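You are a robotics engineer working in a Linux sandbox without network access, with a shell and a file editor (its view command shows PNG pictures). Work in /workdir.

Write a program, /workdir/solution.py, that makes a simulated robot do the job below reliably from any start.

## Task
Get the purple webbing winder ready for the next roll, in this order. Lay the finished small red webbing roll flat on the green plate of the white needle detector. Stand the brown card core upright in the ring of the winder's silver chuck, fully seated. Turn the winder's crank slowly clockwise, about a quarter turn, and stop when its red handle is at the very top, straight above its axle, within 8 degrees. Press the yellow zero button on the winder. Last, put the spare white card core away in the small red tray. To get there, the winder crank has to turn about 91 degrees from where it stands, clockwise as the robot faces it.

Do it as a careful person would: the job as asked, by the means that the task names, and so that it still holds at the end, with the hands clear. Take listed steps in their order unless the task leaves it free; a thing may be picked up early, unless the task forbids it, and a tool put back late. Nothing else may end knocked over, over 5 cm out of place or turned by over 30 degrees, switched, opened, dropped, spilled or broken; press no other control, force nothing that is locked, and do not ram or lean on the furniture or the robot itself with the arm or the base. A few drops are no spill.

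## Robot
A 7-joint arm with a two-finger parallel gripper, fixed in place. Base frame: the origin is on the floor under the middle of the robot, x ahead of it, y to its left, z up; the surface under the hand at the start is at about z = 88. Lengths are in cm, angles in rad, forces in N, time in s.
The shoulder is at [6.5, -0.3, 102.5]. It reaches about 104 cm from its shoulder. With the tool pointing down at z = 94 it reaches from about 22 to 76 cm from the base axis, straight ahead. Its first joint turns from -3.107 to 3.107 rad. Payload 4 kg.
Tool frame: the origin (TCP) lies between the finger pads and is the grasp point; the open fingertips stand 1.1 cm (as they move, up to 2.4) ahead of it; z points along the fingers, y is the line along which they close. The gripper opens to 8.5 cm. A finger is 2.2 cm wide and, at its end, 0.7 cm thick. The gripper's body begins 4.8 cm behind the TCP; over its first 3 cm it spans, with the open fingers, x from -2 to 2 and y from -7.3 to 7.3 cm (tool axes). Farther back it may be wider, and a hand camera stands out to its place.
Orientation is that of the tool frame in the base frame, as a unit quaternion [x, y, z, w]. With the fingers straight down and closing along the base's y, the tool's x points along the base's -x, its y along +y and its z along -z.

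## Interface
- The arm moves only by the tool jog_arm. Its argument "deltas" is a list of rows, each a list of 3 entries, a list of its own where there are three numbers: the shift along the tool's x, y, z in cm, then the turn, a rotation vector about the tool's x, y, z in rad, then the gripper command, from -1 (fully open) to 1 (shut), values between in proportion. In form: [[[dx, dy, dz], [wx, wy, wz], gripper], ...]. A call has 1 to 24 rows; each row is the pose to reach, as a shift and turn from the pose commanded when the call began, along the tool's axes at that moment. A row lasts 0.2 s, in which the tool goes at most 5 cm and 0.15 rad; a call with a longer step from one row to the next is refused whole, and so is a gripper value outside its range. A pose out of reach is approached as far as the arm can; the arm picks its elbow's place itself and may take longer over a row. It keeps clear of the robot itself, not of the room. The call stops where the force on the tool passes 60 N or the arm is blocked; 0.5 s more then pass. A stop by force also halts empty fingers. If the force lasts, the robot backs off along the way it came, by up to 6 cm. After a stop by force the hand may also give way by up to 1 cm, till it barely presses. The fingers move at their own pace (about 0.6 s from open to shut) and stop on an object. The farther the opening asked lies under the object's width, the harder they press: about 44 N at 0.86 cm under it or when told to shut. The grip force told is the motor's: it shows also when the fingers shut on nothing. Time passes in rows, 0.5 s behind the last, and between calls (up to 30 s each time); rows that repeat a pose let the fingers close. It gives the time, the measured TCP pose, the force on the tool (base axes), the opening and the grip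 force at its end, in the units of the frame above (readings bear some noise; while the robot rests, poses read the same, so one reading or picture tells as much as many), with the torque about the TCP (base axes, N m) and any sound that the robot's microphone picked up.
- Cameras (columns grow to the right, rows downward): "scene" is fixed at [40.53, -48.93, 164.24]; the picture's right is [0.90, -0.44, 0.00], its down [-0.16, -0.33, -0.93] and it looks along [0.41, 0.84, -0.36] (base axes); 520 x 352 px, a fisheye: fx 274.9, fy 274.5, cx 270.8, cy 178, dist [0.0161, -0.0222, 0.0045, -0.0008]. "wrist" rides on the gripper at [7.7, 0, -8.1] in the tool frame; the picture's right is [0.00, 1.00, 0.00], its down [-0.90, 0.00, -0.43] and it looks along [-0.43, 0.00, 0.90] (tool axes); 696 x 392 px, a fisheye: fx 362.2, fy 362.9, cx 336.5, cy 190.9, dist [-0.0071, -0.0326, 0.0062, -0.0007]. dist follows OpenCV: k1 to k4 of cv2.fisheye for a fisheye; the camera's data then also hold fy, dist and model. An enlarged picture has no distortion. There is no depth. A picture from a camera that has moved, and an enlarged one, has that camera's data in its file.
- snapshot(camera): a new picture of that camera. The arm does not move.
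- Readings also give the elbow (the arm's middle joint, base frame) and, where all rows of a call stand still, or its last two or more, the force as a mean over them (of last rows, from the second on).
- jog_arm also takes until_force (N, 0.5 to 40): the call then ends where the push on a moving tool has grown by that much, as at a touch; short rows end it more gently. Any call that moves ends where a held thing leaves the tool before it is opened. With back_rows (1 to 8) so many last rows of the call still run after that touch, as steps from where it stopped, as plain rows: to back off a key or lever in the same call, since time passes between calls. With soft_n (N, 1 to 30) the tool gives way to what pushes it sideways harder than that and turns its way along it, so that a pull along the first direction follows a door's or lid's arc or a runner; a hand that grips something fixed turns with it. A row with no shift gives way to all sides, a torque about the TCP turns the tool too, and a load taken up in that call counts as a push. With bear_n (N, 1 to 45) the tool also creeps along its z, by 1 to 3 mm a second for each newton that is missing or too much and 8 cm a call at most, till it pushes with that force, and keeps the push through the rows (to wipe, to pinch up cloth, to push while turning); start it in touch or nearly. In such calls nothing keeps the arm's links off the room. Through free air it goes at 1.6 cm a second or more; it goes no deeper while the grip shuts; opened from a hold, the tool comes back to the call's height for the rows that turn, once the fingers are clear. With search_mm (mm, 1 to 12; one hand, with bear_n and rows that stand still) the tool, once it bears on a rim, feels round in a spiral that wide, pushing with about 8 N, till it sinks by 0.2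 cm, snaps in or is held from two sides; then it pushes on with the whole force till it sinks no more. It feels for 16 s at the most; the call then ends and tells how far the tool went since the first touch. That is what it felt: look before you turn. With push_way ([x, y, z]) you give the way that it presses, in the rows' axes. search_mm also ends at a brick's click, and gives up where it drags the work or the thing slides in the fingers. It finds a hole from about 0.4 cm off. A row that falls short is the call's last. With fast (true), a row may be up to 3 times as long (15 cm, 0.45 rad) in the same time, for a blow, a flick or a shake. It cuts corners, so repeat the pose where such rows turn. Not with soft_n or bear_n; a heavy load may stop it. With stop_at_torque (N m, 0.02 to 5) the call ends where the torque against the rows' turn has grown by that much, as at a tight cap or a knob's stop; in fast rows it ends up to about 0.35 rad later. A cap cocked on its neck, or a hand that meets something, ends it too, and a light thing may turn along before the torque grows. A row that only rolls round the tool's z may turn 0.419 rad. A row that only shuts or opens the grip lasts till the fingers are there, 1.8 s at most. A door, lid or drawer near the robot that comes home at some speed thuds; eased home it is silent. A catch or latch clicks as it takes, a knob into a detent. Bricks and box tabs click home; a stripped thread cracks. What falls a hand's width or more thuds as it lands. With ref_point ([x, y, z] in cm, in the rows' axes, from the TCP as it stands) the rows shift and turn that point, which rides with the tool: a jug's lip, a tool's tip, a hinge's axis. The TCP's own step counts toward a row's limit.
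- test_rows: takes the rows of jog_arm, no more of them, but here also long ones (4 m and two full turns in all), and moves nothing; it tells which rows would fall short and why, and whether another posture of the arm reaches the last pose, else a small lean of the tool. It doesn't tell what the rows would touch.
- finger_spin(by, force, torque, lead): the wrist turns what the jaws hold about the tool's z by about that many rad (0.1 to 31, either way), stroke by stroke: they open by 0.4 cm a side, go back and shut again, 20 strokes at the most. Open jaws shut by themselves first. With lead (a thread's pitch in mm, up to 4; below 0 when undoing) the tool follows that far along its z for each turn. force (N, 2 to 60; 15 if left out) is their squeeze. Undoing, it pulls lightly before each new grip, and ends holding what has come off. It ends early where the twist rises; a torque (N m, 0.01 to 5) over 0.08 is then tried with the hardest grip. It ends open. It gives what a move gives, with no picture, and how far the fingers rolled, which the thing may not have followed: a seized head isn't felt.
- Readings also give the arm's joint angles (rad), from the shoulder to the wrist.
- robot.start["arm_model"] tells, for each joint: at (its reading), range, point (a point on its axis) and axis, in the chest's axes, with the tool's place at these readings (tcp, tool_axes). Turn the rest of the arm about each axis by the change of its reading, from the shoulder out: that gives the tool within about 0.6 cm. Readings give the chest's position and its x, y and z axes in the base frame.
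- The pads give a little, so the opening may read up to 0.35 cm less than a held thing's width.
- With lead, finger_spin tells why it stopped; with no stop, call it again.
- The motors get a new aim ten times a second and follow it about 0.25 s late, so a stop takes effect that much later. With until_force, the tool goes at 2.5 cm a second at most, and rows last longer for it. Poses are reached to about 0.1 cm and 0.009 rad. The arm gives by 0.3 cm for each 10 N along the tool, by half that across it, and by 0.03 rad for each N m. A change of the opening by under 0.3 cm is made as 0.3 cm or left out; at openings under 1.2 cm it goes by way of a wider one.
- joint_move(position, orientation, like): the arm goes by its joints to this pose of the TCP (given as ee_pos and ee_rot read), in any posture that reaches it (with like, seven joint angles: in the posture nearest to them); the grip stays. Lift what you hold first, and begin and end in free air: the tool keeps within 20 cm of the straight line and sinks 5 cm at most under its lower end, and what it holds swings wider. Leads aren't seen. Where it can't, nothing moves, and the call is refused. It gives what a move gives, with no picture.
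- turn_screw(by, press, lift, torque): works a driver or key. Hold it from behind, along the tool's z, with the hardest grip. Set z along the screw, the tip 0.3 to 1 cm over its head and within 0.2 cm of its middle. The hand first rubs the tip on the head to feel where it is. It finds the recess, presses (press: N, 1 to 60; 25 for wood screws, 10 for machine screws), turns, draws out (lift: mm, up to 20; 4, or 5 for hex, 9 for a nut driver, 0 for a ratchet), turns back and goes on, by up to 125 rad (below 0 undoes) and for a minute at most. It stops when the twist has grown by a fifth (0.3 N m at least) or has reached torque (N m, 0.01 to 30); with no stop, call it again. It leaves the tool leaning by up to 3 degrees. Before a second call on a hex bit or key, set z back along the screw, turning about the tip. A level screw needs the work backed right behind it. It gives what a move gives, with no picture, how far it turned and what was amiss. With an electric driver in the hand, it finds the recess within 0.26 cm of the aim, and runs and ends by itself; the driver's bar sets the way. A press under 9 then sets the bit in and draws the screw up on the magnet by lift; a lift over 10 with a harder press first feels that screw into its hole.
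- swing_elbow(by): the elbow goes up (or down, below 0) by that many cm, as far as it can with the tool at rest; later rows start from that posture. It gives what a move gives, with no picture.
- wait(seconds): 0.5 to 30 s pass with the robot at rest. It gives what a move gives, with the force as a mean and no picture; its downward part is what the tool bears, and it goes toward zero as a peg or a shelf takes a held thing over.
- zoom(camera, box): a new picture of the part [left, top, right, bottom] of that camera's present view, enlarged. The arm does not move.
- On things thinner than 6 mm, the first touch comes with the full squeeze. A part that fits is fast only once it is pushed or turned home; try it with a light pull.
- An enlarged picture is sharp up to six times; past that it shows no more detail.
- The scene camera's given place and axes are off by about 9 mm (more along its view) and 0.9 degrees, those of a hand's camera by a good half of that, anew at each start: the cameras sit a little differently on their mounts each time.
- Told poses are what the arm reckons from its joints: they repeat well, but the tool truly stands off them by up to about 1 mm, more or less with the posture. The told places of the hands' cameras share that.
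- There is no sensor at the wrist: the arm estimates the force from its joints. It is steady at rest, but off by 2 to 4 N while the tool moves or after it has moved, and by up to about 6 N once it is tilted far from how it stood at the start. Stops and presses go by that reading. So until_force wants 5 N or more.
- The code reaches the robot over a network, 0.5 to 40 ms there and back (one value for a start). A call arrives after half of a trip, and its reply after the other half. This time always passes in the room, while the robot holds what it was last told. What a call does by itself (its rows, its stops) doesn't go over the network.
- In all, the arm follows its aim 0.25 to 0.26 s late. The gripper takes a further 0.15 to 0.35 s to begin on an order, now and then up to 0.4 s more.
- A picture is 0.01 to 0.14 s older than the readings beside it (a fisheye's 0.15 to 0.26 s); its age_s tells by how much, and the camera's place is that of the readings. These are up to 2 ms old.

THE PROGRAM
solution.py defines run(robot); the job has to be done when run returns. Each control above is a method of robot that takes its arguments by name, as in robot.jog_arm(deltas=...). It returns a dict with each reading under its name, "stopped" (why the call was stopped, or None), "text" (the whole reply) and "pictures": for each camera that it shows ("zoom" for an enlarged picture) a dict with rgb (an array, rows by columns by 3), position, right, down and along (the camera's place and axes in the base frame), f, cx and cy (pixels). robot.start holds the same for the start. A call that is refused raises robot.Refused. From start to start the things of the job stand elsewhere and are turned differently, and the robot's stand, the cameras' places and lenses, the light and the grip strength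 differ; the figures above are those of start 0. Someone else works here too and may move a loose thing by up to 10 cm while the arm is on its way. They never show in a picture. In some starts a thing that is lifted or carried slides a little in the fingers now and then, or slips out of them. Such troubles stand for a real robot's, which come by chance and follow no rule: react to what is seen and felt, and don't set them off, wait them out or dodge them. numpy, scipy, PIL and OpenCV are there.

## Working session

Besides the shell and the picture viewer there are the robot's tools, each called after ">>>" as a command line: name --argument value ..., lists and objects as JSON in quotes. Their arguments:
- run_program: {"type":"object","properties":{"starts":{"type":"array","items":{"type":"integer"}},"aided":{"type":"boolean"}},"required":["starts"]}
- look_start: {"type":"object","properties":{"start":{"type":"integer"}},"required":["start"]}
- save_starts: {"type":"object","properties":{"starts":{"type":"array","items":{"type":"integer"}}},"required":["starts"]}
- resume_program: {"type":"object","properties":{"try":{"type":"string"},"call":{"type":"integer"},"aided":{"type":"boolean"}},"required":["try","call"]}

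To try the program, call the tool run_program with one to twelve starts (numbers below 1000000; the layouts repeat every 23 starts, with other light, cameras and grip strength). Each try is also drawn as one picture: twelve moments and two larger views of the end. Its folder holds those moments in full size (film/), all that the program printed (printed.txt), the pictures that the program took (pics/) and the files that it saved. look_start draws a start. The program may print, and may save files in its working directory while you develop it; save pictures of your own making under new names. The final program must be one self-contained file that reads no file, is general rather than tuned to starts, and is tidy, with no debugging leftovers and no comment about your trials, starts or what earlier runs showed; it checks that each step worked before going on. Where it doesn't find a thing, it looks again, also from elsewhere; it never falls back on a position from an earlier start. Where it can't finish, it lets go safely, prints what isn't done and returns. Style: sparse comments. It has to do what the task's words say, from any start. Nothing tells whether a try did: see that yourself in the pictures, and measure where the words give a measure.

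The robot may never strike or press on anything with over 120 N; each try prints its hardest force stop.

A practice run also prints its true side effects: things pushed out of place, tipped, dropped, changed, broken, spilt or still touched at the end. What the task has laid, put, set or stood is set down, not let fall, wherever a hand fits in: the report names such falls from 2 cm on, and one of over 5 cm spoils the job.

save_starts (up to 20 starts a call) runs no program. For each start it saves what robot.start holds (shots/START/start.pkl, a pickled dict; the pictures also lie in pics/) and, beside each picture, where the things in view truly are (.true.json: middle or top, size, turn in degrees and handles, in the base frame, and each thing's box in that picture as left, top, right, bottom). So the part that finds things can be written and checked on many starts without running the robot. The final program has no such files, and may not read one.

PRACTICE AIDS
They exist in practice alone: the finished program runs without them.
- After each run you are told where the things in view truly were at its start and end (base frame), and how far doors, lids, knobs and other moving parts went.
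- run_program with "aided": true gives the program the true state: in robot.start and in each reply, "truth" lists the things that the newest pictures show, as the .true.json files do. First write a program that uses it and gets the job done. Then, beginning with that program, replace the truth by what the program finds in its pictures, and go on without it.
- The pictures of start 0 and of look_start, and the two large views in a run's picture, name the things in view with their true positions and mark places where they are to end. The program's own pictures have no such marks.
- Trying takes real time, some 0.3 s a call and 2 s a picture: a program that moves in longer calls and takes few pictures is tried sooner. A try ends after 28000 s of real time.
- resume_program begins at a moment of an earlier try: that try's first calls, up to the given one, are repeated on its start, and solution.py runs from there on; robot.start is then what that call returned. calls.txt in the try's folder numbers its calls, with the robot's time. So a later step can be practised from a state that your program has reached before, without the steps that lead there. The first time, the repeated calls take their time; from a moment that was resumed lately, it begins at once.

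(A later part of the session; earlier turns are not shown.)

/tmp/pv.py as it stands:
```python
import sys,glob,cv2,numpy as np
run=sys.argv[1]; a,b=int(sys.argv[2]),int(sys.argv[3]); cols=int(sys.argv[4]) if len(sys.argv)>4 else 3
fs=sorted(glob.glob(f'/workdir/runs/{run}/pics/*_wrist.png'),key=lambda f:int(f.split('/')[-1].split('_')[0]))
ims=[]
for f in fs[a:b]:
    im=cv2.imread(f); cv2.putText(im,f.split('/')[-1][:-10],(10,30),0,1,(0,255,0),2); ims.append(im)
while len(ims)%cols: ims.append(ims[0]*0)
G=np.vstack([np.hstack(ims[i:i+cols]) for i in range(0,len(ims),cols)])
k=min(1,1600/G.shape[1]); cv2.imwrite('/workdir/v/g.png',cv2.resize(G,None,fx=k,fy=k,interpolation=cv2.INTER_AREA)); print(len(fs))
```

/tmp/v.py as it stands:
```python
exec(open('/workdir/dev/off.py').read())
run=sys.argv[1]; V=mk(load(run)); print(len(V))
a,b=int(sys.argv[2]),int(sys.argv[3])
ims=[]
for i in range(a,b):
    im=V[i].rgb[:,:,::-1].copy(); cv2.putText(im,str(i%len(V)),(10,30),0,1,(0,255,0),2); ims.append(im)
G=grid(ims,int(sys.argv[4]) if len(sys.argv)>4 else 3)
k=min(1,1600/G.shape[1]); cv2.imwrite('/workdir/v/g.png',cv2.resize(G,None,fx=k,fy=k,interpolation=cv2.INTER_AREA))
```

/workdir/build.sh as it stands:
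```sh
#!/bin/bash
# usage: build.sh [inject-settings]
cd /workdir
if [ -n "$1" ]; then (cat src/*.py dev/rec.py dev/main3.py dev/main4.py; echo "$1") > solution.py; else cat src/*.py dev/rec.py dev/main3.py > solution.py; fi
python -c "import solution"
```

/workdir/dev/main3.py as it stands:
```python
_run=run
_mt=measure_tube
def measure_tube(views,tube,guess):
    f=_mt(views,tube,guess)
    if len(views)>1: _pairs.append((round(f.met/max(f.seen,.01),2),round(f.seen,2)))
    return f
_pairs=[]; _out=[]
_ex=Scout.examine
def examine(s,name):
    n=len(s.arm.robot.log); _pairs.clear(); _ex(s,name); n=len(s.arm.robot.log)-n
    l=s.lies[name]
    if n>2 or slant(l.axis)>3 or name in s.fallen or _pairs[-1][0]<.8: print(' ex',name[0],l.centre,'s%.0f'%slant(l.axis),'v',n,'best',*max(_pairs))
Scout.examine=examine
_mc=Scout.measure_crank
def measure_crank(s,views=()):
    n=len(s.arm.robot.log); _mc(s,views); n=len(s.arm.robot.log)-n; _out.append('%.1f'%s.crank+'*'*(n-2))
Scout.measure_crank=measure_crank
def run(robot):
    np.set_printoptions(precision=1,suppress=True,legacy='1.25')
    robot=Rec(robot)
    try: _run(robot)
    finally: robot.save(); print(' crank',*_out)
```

View /workdir/v/g.png

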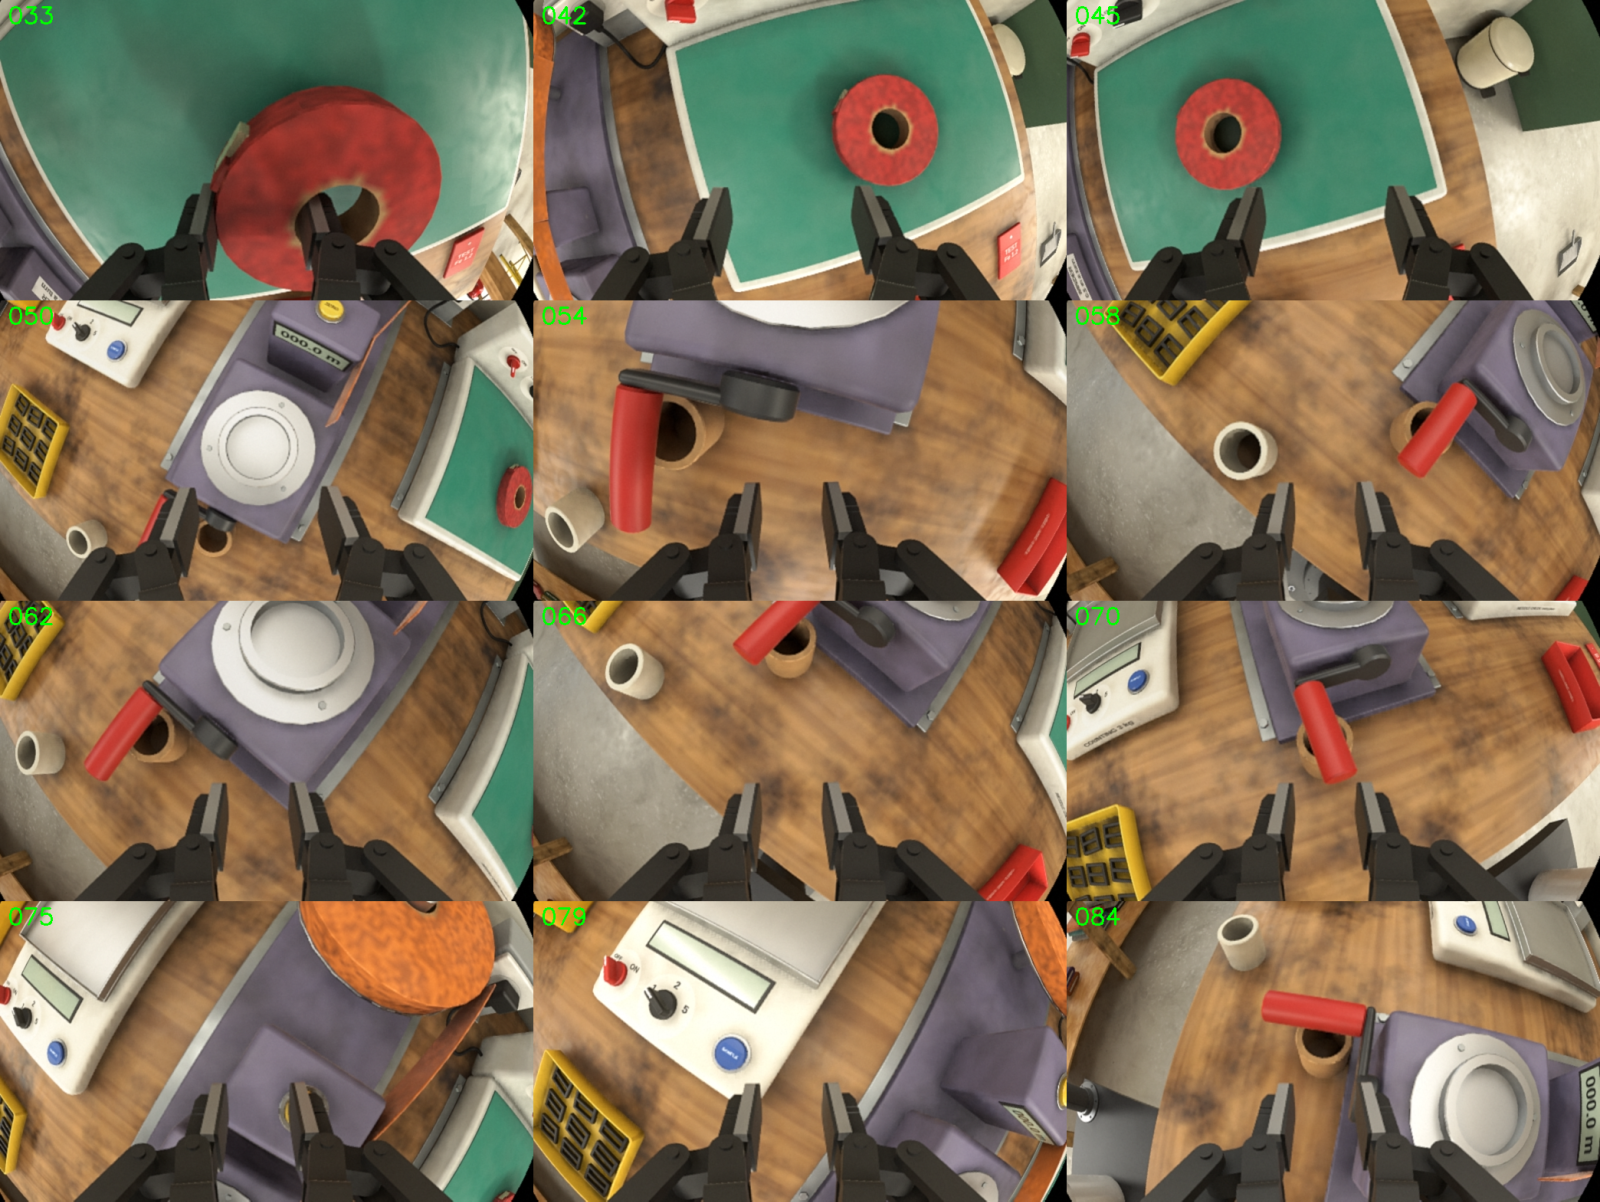

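```bash
cd /workdir; python - <<'E'
import re
L=[l.split() for l in open('runs/032_start60418/calls.txt')]
# find runs of >=5 consecutive jog_arm
i=0; snaps=0
run=0
for k,l in enumerate(L):
    if l[3]=='snapshot': 
        if run>=6: print('before snapshot',snaps+1,'call',l[0],'t',l[1],'run',run)
        snaps+=1; run=0
    else: run+=1
E
./build.sh
```

```text
before snapshot 7 call 26 t 57.2 run 6
before snapshot 8 call 33 t 70.0 run 6
before snapshot 73 call 250 t 446.7 run 9
before snapshot 94 call 321 t 566.7 run 9
before snapshot 117 call 398 t 692.4 run 9
before snapshot 138 call 469 t 818.2 run 9
before snapshot 157 call 534 t 927.0 run 9
before snapshot 174 call 594 t 1033.6 run 9
before snapshot 194 call 663 t 1149.3 run 9
before snapshot 227 call 783 t 1358.7 run 13
before snapshot 247 call 851 t 1473.3 run 9
before snapshot 276 call 954 t 1646.4 run 9
before snapshot 292 call 1015 t 1754.4 run 9
before snapshot 312 call 1083 t 1870.7 run 9
before snapshot 332 call 1152 t 1987.7 run 9
before snapshot 346 call 1205 t 2085.4 run 9
before snapshot 362 call 1262 t 2183.0 run 9
```

>>> run_program --starts '[84067]' --aided true

```text
start 84067: the program ran to its end; ended at 243 s after 125 calls; force stops 0; side effects: none; picture: runs/033_start84067/film.png
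truly, at the start (base frame, cm): small webbing roll middle [55.8, 32.0, 101.8], turned 179.0 degrees; needle detector plate top [71.8, -13.0, 94.3], turned -90.0 degrees; card core middle [47.6, 53.9, 90.7], turned 170.0 degrees; winder chuck top [55.8, 32.0, 99.4], turned -1.0 degrees; winder crank middle [44.1, 36.0, 97.4], turned to 88.9 degrees (shut 0.0, open 360.0); webbing winder zero button middle [70.8, 32.0, 104.5], slid to -0.0 (shut 0.0, open 0.4); card core middle [28.5, 48.0, 90.7], turned -151.0 degrees; red tray middle [35.3, 6.0, 90.7], turned -60.0 degrees
truly, at the end (base frame, cm): small webbing roll middle [69.7, -13.0, 95.5], turned 134.0 degrees; needle detector plate top [71.8, -13.0, 94.3], turned -90.0 degrees; card core middle [56.0, 32.0, 102.1], turned -98.0 degrees; winder chuck top [55.8, 32.0, 99.4], turned 91.0 degrees; winder crank middle [44.1, 31.9, 101.5], turned to 181.3 degrees (shut 0.0, open 360.0); webbing winder zero button middle [70.8, 32.0, 104.5], slid to -0.0 (shut 0.0, open 0.4); card core middle [35.4, 5.8, 91.1], turned 151.0 degrees; red tray middle [35.3, 6.0, 90.7], turned -60.0 degrees; winder chuck middle [55.8, 32.0, 99.5], turned to 181.3 degrees (shut 0.0, open 360.0)
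truly, parts that move: winder crank turns from 0 (shut) to 360 (open) degrees: 88.9 at the start, 88.8 to 181.3 on the way, 181.3 at the end; webbing winder zero button slides from 0 (shut) to 4 (open) mm: -0 at the start, -0 to 4 on the way, -0 at the end; winder chuck turns from 0 (shut) to 360 (open) degrees: 88.9 at the start, 88.8 to 181.3 on the way, 181.3 at the end; counting scale sample button slides from 0 (shut) to 4 (open) mm: -0 at the start, -0 to -0 on the way, -0 at the end; winder chuck turns from 0 (shut) to 360 (open) degrees: 88.9 at the start, 88.8 to 181.3 on the way, 181.3 at the end; detector gain dial turns from 0 (shut) to 140 (open) degrees: 0 at the start, 0 to 0 on the way, 0 at the end; needle detector power switch turns from 0 (shut) to 90 (open) degrees: 0 at the start, 0 to 0 on the way, 0 at the end; sample size dial turns from 0 (shut) to 140 (open) degrees: 0 at the start, 0 to 0 on the way, 0 at the end
 ex b [ 55.9  31.8 102.1] s4 v 2 best 0.85 1.0
 crank 0.5 -2.4 91.3 91.3
```

View /workdir/runs/032_start84067/film.png

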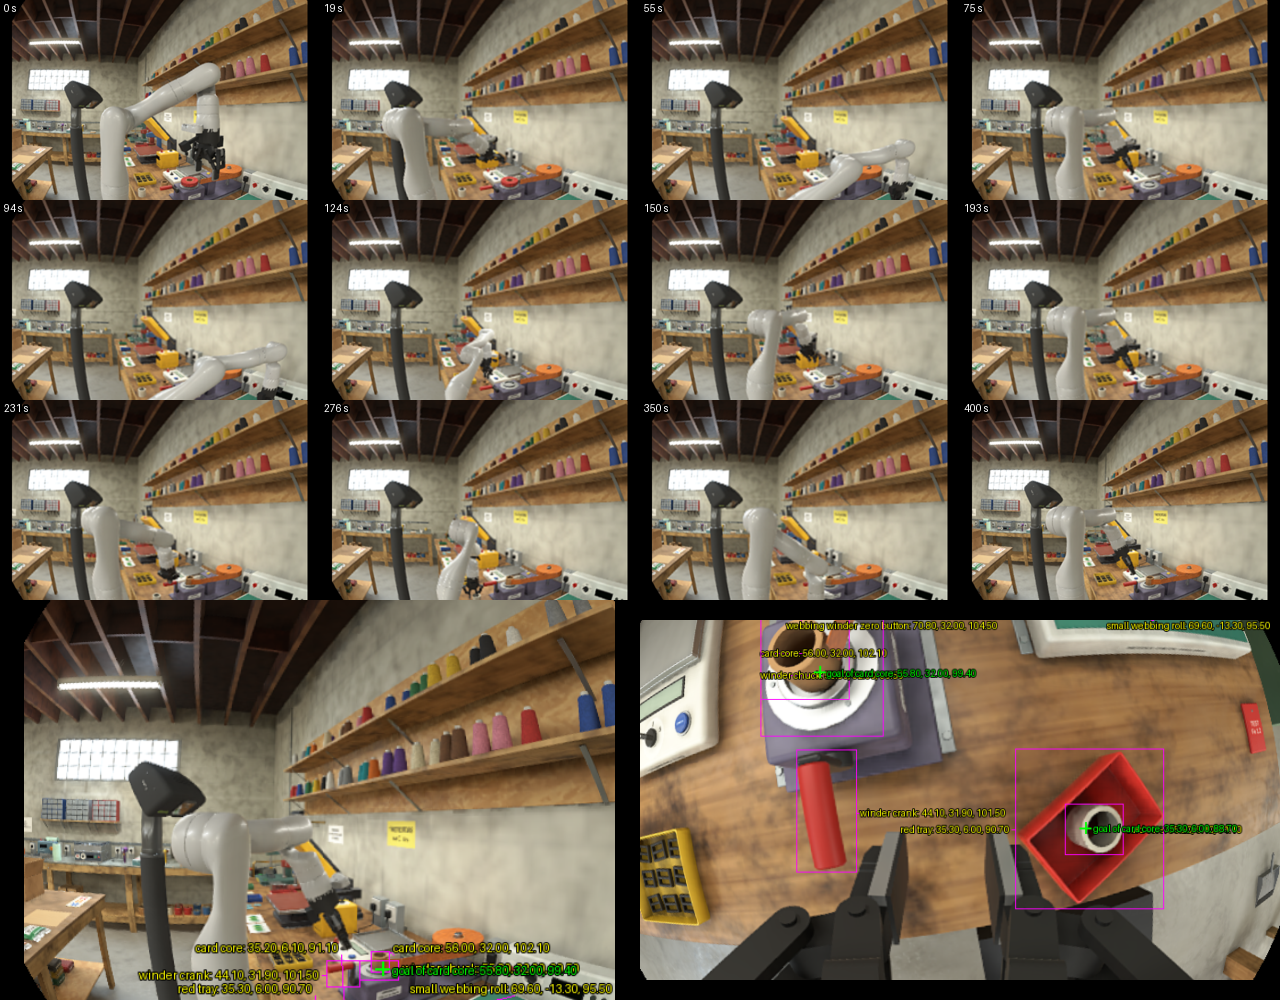

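```bash
cd /workdir; wc -l runs/032_start84067/calls.txt; python /tmp/pv.py 032_start60418 68 74 3; cp v/g.png v/g1.png;  ls runs/032_start84067/pics/*wrist.png | wc -l
```

```text
219 runs/032_start84067/calls.txt
386
55
```

View /workdir/v/g1.png

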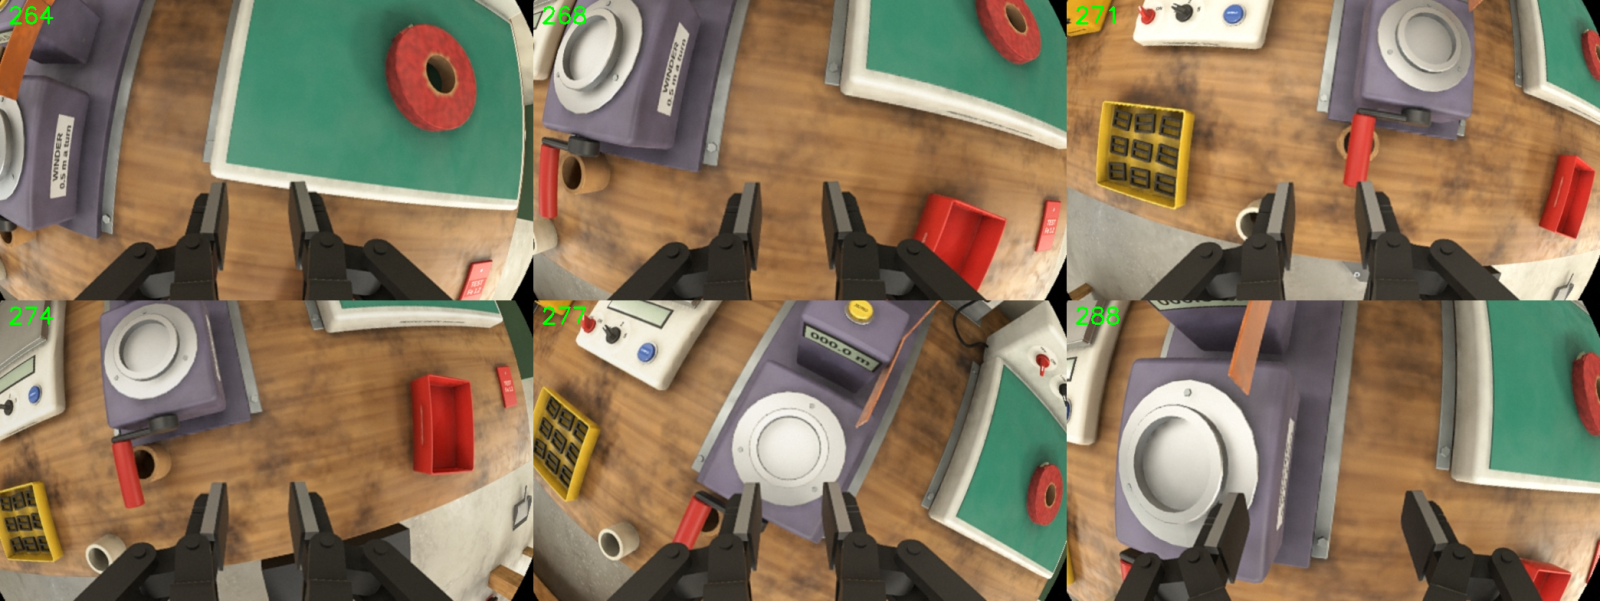

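```bash
cd /workdir; cat > solution.py <<'E'
def run(robot):
    r=robot.snapshot(camera='wrist')
    for t in r['truth']:
        if 'core' in t['name'] or 'roll' in t['name']: print(t)
E
python /tmp/pv.py 032_start84067 29 47 3
```

```text
55
```

>>> resume_program --try "032_start84067" --call 218 --aided true

```text
start 84067: the program ran to its end; ended at 400 s after 1 calls; force stops 0; side effects: core tipped; picture: runs/034_start84067/film.png
truly, at the start (base frame, cm): small webbing roll middle [55.8, 32.0, 101.8], turned 179.0 degrees; needle detector plate top [71.8, -13.0, 94.3], turned -90.0 degrees; card core middle [47.6, 53.9, 90.7], turned 170.0 degrees; winder chuck top [55.8, 32.0, 99.4], turned -1.0 degrees; winder crank middle [44.1, 36.0, 97.4], turned to 88.9 degrees (shut 0.0, open 360.0); webbing winder zero button middle [70.8, 32.0, 104.5], slid to -0.0 (shut 0.0, open 0.4); card core middle [28.5, 48.0, 90.7], turned -151.0 degrees; red tray middle [35.3, 6.0, 90.7], turned -60.0 degrees
truly, at the end (base frame, cm): small webbing roll middle [69.6, -13.3, 95.5], turned 136.0 degrees; needle detector plate top [71.8, -13.0, 94.3], turned -90.0 degrees; card core middle [56.0, 32.0, 102.1], turned -96.0 degrees; winder chuck top [55.8, 32.0, 99.4], turned 92.0 degrees; winder crank middle [44.1, 31.9, 101.5], turned to 181.8 degrees (shut 0.0, open 360.0); webbing winder zero button middle [70.8, 32.0, 104.5], slid to -0.0 (shut 0.0, open 0.4); card core middle [35.2, 6.1, 91.1], turned -141.0 degrees; red tray middle [35.3, 6.0, 90.7], turned -60.0 degrees; winder chuck middle [55.8, 32.0, 99.5], turned to 181.8 degrees (shut 0.0, open 360.0)
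truly, parts that move: winder crank turns from 0 (shut) to 360 (open) degrees: 88.9 at the start, 88.6 to 181.8 on the way, 181.8 at the end; webbing winder zero button slides from 0 (shut) to 4 (open) mm: -0 at the start, -0 to 4 on the way, -0 at the end; winder chuck turns from 0 (shut) to 360 (open) degrees: 88.9 at the start, 88.6 to 181.8 on the way, 181.8 at the end; counting scale sample button slides from 0 (shut) to 4 (open) mm: -0 at the start, -0 to -0 on the way, -0 at the end; detector gain dial turns from 0 (shut) to 140 (open) degrees: 0 at the start, 0 to 0 on the way, 0 at the end; needle detector power switch turns from 0 (shut) to 90 (open) degrees: 0 at the start, 0 to 0 on the way, 0 at the end; sample size dial turns from 0 (shut) to 140 (open) degrees: 0 at the start, 0 to 0 on the way, 0 at the end; supply platter turns from 0 (shut) to 360 (open) degrees: -0 at the start, -71.7 to -0 on the way, -71.7 at the end
{'name': 'small webbing roll', 'centre': [69.6, -13.3, 95.5], 'size': [10.9, 10.9, 2.5], 'yaw': 136.0, 'tilt': 0, 'foot_top_z': [94.3, 96.8]}
{'name': 'card core', 'centre': [56.0, 32.0, 102.1], 'size': [5.2, 5.2, 5.5], 'yaw': -96.0, 'tilt': 0, 'foot_top_z': [99.4, 104.9]}
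{'name': 'card core', 'centre': [35.2, 6.1, 91.1], 'size': [5.2, 5.2, 5.5], 'yaw': -141.0, 'tilt': 180, 'foot_top_z': [88.4, 93.9]}
```

View /workdir/v/g.png

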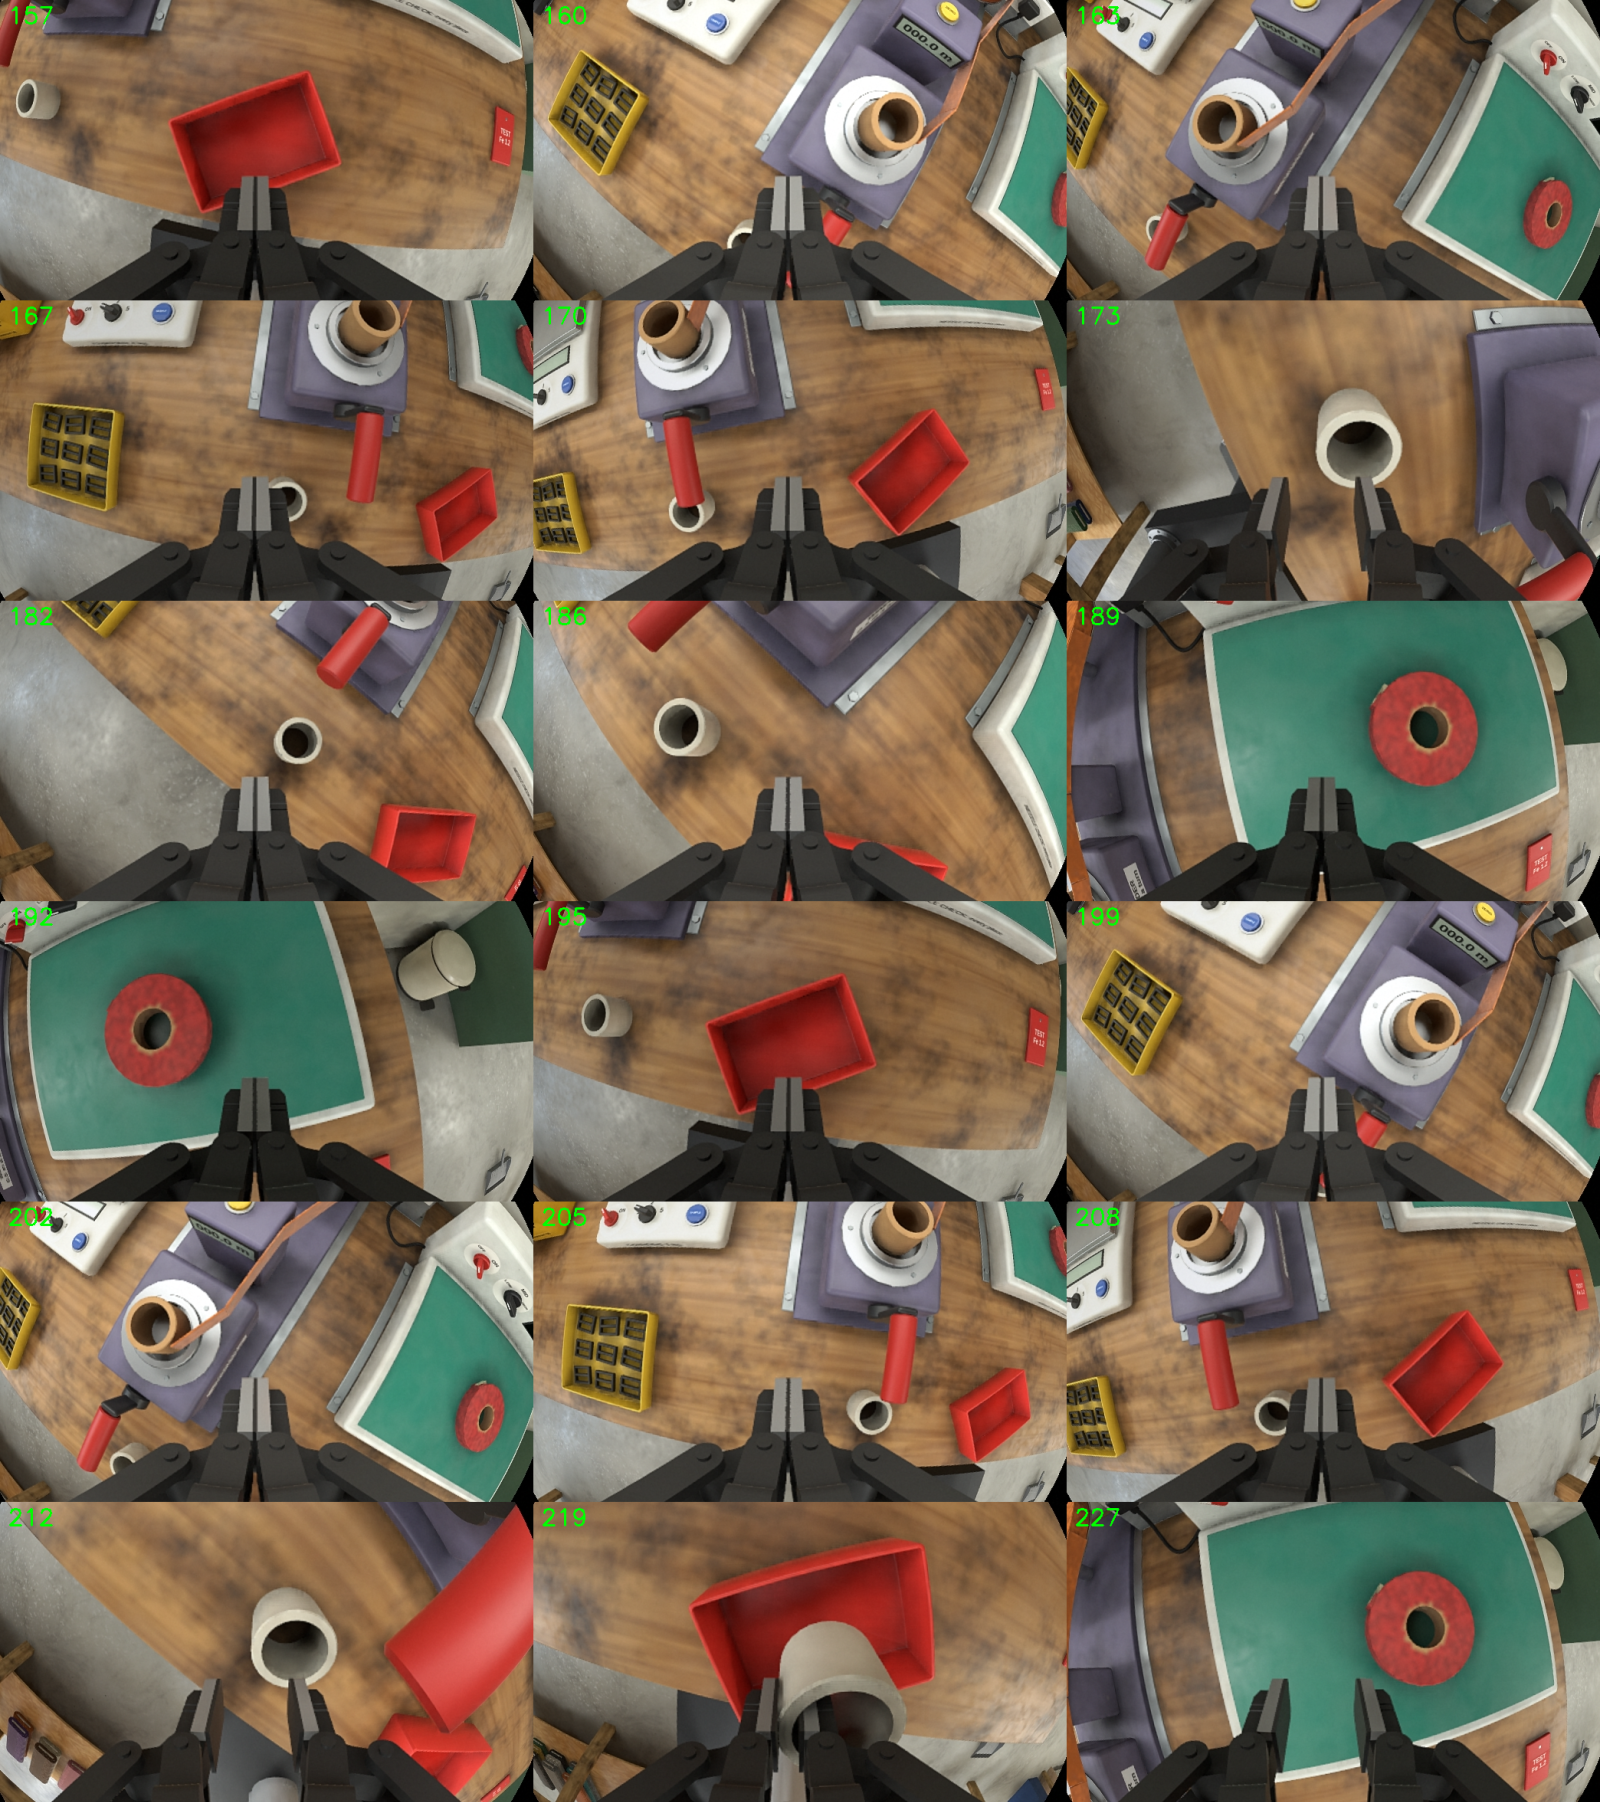

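```bash
cd /workdir; ./build.sh; for d in runs/*/; do if grep -qs "slipped" $d/printed.txt; then if ! grep -qs "MODES" $d/solution.py; then echo "$d $(grep -E 'slipped| ex ' $d/printed.txt | sed 's/Trying again: the //; s/ slipped out of the fingers.//' | tr '\n' ';' | cut -c1-330)"; fi; fi; done; ls -d runs/*/ | wc -l
```

```text
runs/012_start23/ FAILED the red roll slipped out of the fingers;
runs/012_start27/ FAILED the brown core slipped out of the fingers;
runs/012_start29/ FAILED the red roll slipped out of the fingers;
runs/014_start29/  ex r [ 72.4 -18.1  95.6] s0 v 3 best 0.87 0.88; ex b [ 60.5  27.  102.3] s0 v 2 best 0.83 1.0;white core; ex w [50.  41.5 90.7] s0 v 2 best 0.99 1.0; ex b [ 60.7  26.8 102.1] s0 v 2 best 0.91 0.95; ex w [ 36.5 -18.5  91.2] s0 v 3 best 0.93 1.0; ex b [ 60.7  26.8 102.1] s0 v 2 best 0.93 1.0;
runs/019_start105/ red roll; ex r [ 64.2 -17.9  95.7] s0 v 2 best 0.98 1.0;
runs/019_start109/ red roll; ex r [ 64.1 -17.8  95.5] s0 v 2 best 0.97 1.0; ex b [ 50.6  26.7 102.1] s3 v 2 best 0.88 1.0;
runs/030_start2012/ red roll;
runs/031_start2013/ red roll;
runs/031_start2014/ white core;
runs/031_start2018/ red roll;
runs/031_start2022/ brown core;
runs/032_start73359/ brown core;
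runs/032_start84067/ red roll;white core;white core;
126
```

>>> resume_program --try "032_start60418" --call 1 --aided true

```text
start 60418: the program ran to its end; ended at 348 s after 193 calls; force stops 0; side effects: none; picture: runs/035_start60418/film.png
truly, at the start (base frame, cm): small webbing roll middle [55.8, 27.0, 101.8], turned 179.0 degrees; needle detector plate top [71.8, -18.0, 94.3], turned -90.0 degrees; card core middle [43.0, 26.8, 90.7], turned 132.0 degrees; winder chuck top [55.8, 27.0, 99.4], turned -1.0 degrees; winder crank middle [44.1, 31.0, 97.4], turned to 88.9 degrees (shut 0.0, open 360.0); webbing winder zero button middle [70.8, 27.0, 104.5], slid to -0.0 (shut 0.0, open 0.4); card core middle [30.3, 44.5, 90.7], turned -67.0 degrees; red tray middle [39.0, -13.4, 90.7], turned 168.0 degrees; winder chuck middle [55.8, 27.0, 99.5], turned to 88.9 degrees (shut 0.0, open 360.0)
truly, at the end (base frame, cm): small webbing roll middle [69.8, -17.8, 95.5], turned 134.0 degrees; needle detector plate top [71.8, -18.0, 94.3], turned -90.0 degrees; card core middle [43.0, 32.6, 90.7], turned 135.0 degrees; winder chuck top [55.8, 27.0, 99.4], turned -1.0 degrees; winder crank middle [44.1, 31.0, 97.4], turned to 88.8 degrees (shut 0.0, open 360.0); webbing winder zero button middle [70.8, 27.0, 104.5], slid to -0.0 (shut 0.0, open 0.4); card core middle [30.3, 44.5, 90.7], turned -67.0 degrees; red tray middle [39.0, -13.4, 90.7], turned 168.0 degrees; detector test card middle [43.4, -39.0, 88.4], turned -90.0 degrees; detector gain dial middle [85.6, -10.5, 101.5], turned to 0.0 degrees (shut 0.0, open 140.0)
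truly, parts that move: winder crank turns from 0 (shut) to 360 (open) degrees: 88.9 at the start, 88.8 to 88.9 on the way, 88.8 at the end; webbing winder zero button slides from 0 (shut) to 4 (open) mm: -0 at the start, -0 to -0 on the way, -0 at the end; winder chuck turns from 0 (shut) to 360 (open) degrees: 88.9 at the start, 88.8 to 88.9 on the way, 88.8 at the end; counting scale sample button slides from 0 (shut) to 4 (open) mm: -0 at the start, -0 to -0 on the way, -0 at the end; detector gain dial turns from 0 (shut) to 140 (open) degrees: 0 at the start, 0 to 0 on the way, 0 at the end; needle detector power switch turns from 0 (shut) to 90 (open) degrees: 0 at the start, 0 to 0 on the way, 0 at the end; sample size dial turns from 0 (shut) to 140 (open) degrees: 0 at the start, 0 to 0 on the way, 0 at the end; supply platter turns from 0 (shut) to 360 (open) degrees: -0 at the start, -0 to -0 on the way, -0 at the end
Gave up: the brown core was not found. Not done: seating the brown core in the chuck; turning the crank's handle to the top; pressing the zero button; putting the white core in the red tray.
 crank -0.1
```

```bash
cd /workdir; cat src/*.py > /tmp/final_check.py; md5sum /tmp/final_check.py solution.py; ls runs/035_start60418; python /tmp/v.py 035_start60418 9 21 3; cat /tmp/ed.py; cat dev/t_pair.py | head -60; cat dev/mock_fall.py
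```

```text
ac4d693a8138a1ccd10804a6264dce6f  /tmp/final_check.py
ebecff0adc82fd3ab1e4d586007062df  solution.py
calls.txt
film
film.png
log.pkl
pics
printed.txt
solution.py
states.pkl
trace.txt
58
def edit(p,*pairs):
    s=open(p).read()
    for a,b in pairs:
        assert s.count(a)==1,(s.count(a),a)
        s=s.replace(a,b)
    open(p,'w').write(s)
exec(open('/workdir/dev/off.py').read())
ims=[]
for run in sys.argv[1:]:
    V,m,ok=calibrated(run)
    for i,v in enumerate(V[:-1]):
        if i<5: continue
        for t in v.truth:
            if t['name'] not in('card core','small webbing roll'): continue
            c=np.array(t['centre'])+0.04*UP; tube=CORE if t['name']=='card core' else ROLL
            if np.linalg.norm(v.project(c)-v.middle)>30 or not 24<np.linalg.norm(c-v.pos)<31: continue
            f=measure_tube([v],tube,Lie(c,UP))
            o=[f'{run[9:]} {i} {t["name"][-4:]} z{c[2]:.0f} one {f.met/f.seen:.2f}/{f.seen:.2f} e{f.x.centre-c}']
            for w in V[i+1:i+3]:
                if np.linalg.norm(c-w.pos)>31: continue
                g=measure_tube([v,w],tube,f.x); par=np.degrees(np.arccos(unit(c-v.pos)@unit(c-w.pos)))
                o.append(f'par{par:.0f} {g.met/max(g.seen,.01):.2f}/{g.seen:.2f} e{g.x.centre-c} s{slant(g.x.axis):.0f}')
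                if w is V[i+1] and g.met/max(g.seen,.01)<0.82 and len(ims)<12:
                  for u in (v,w):
                    im=cv2.resize(u.rgb[:,:,::-1],None,fx=2,fy=2,interpolation=cv2.INTER_CUBIC)
                    for e in tube_edges(tube,g.x,u.pos):
                        px,n,found,seen=trace(u,e,0.3); d=abs(((u.project(e.points)-px)*n).sum(1))*min(1,u.pixel_size(e.points[0])/.08)
                        for k,col in ((found&(d<1),(0,255,0)),(seen&~(found&(d<1)),(255,0,255))):
                            if k.any(): draw(u,e.points[k],col,im,2)
                    x,y=(u.project(c)*2).astype(int); ims.append(np.pad(im,((200,200),(200,200),(0,0)))[y+30:y+370,x+30:x+370])
            print(*o,sep=' | ')
if ims: cv2.imwrite('/workdir/v/a.png',grid(ims,4))
exec(open('/workdir/dev/mock.py').read().split("if __name__")[0])
def case(a):
    kind,seed=a; rng=np.random.default_rng(seed); n=int(rng.integers(23))
    bot,job=setup(n,L[n]); job.survey(); c=job.winder.chuck; room=job.room
    name=RED if kind.startswith('roll') else [BROWN,WHITE][seed%2] if kind!='ring' and kind!='onring' else BROWN
    tube=TUBES[name]
    def setlie(k,l): bot.T[k]=l; job.remember(k,l)
    if name!=RED: setlie(RED,Lie(job.plate[0]+[-3,0,1.25],UP))
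    if name==WHITE: setlie(BROWN,Lie(job.winder.seat,UP)); bot.crank=90; job.note_crank(90); job.zeroed=True
    for _ in range(5000):
        if kind=='lying':
            p=c+[rng.uniform(-29,8),rng.uniform(-30,25),2.6]; lie=Lie(p,heading(rng.uniform(0,360))); but=[name,'bench']
        elif kind=='upright':
            p=c+[rng.uniform(-29,8),rng.uniform(-30,25),2.75]; lie=Lie(p,UP); but=[name,'bench']
        elif kind=='ring':
            d=heading(rng.uniform(0,360)); t=np.radians(rng.uniform(8,26)); ax=UP*np.cos(t)+d*np.sin(t)
            lie=Lie(job.winder.seat-d*rng.uniform(-1,1)+UP*(2.6*np.sin(t)+2.75*(np.cos(t)-1)),ax); break
        elif kind=='onring':
            lie=Lie(c+heading(rng.uniform(0,360))*rng.uniform(0,1)+UP*rng.uniform(14.3,15.2),heading(rng.uniform(0,360))); break
        elif kind=='roll':
            t=np.radians(rng.uniform(0,20)); ax=UP*np.cos(t)+heading(rng.uniform(0,360))*np.sin(t)
            lie=Lie(c+[rng.uniform(-6,14),rng.uniform(-26,-10),1.25+5.47*np.sin(t)],ax); but=[name,'bench']
        elif kind=='rollsteep':
            t=np.radians(rng.uniform(25,50)); ax=UP*np.cos(t)+heading(rng.choice([90,-90])+rng.uniform(-20,20))*np.sin(t)
            lie=Lie(c+[rng.uniform(-6,14),rng.uniform(-26,-10),1.25*np.cos(t)+5.47*np.sin(t)],ax); but=[name,'bench']
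        g=room.clearance(tube_balls(tube,lie),[Pose(np.zeros(3),np.eye(3))],but)
        if g>0 and room.distance(lie.centre,but)>1 and (g<3 or rng.random()<.3) and (kind!='rollsteep' or g<.3): break
    setlie(name,lie); job.survey=lambda:None
    import signal; signal.signal(signal.SIGALRM,lambda *a:1/0); signal.alarm(60)
    return kind,f'{seed} L{n} {name[0]} {lie.centre-c} ax {lie.axis} '+go(bot,job)
from multiprocessing import Pool
kinds=sys.argv[2:]; N=int(sys.argv[1]); cnt={}
with Pool(2) as p:
    for k,o in p.imap_unordered(case,[(k,s) for k in kinds for s in range(int(os.environ.get('FROM',0)),N)]):
        ok=' ok ' in o; cnt.setdefault(k,[]).append(ok)
        if not ok or os.environ.get('ALL'): print(k,o[:520],flush=True)
print({k:f'{sum(v)}/{len(v)}' for k,v in cnt.items()})
```

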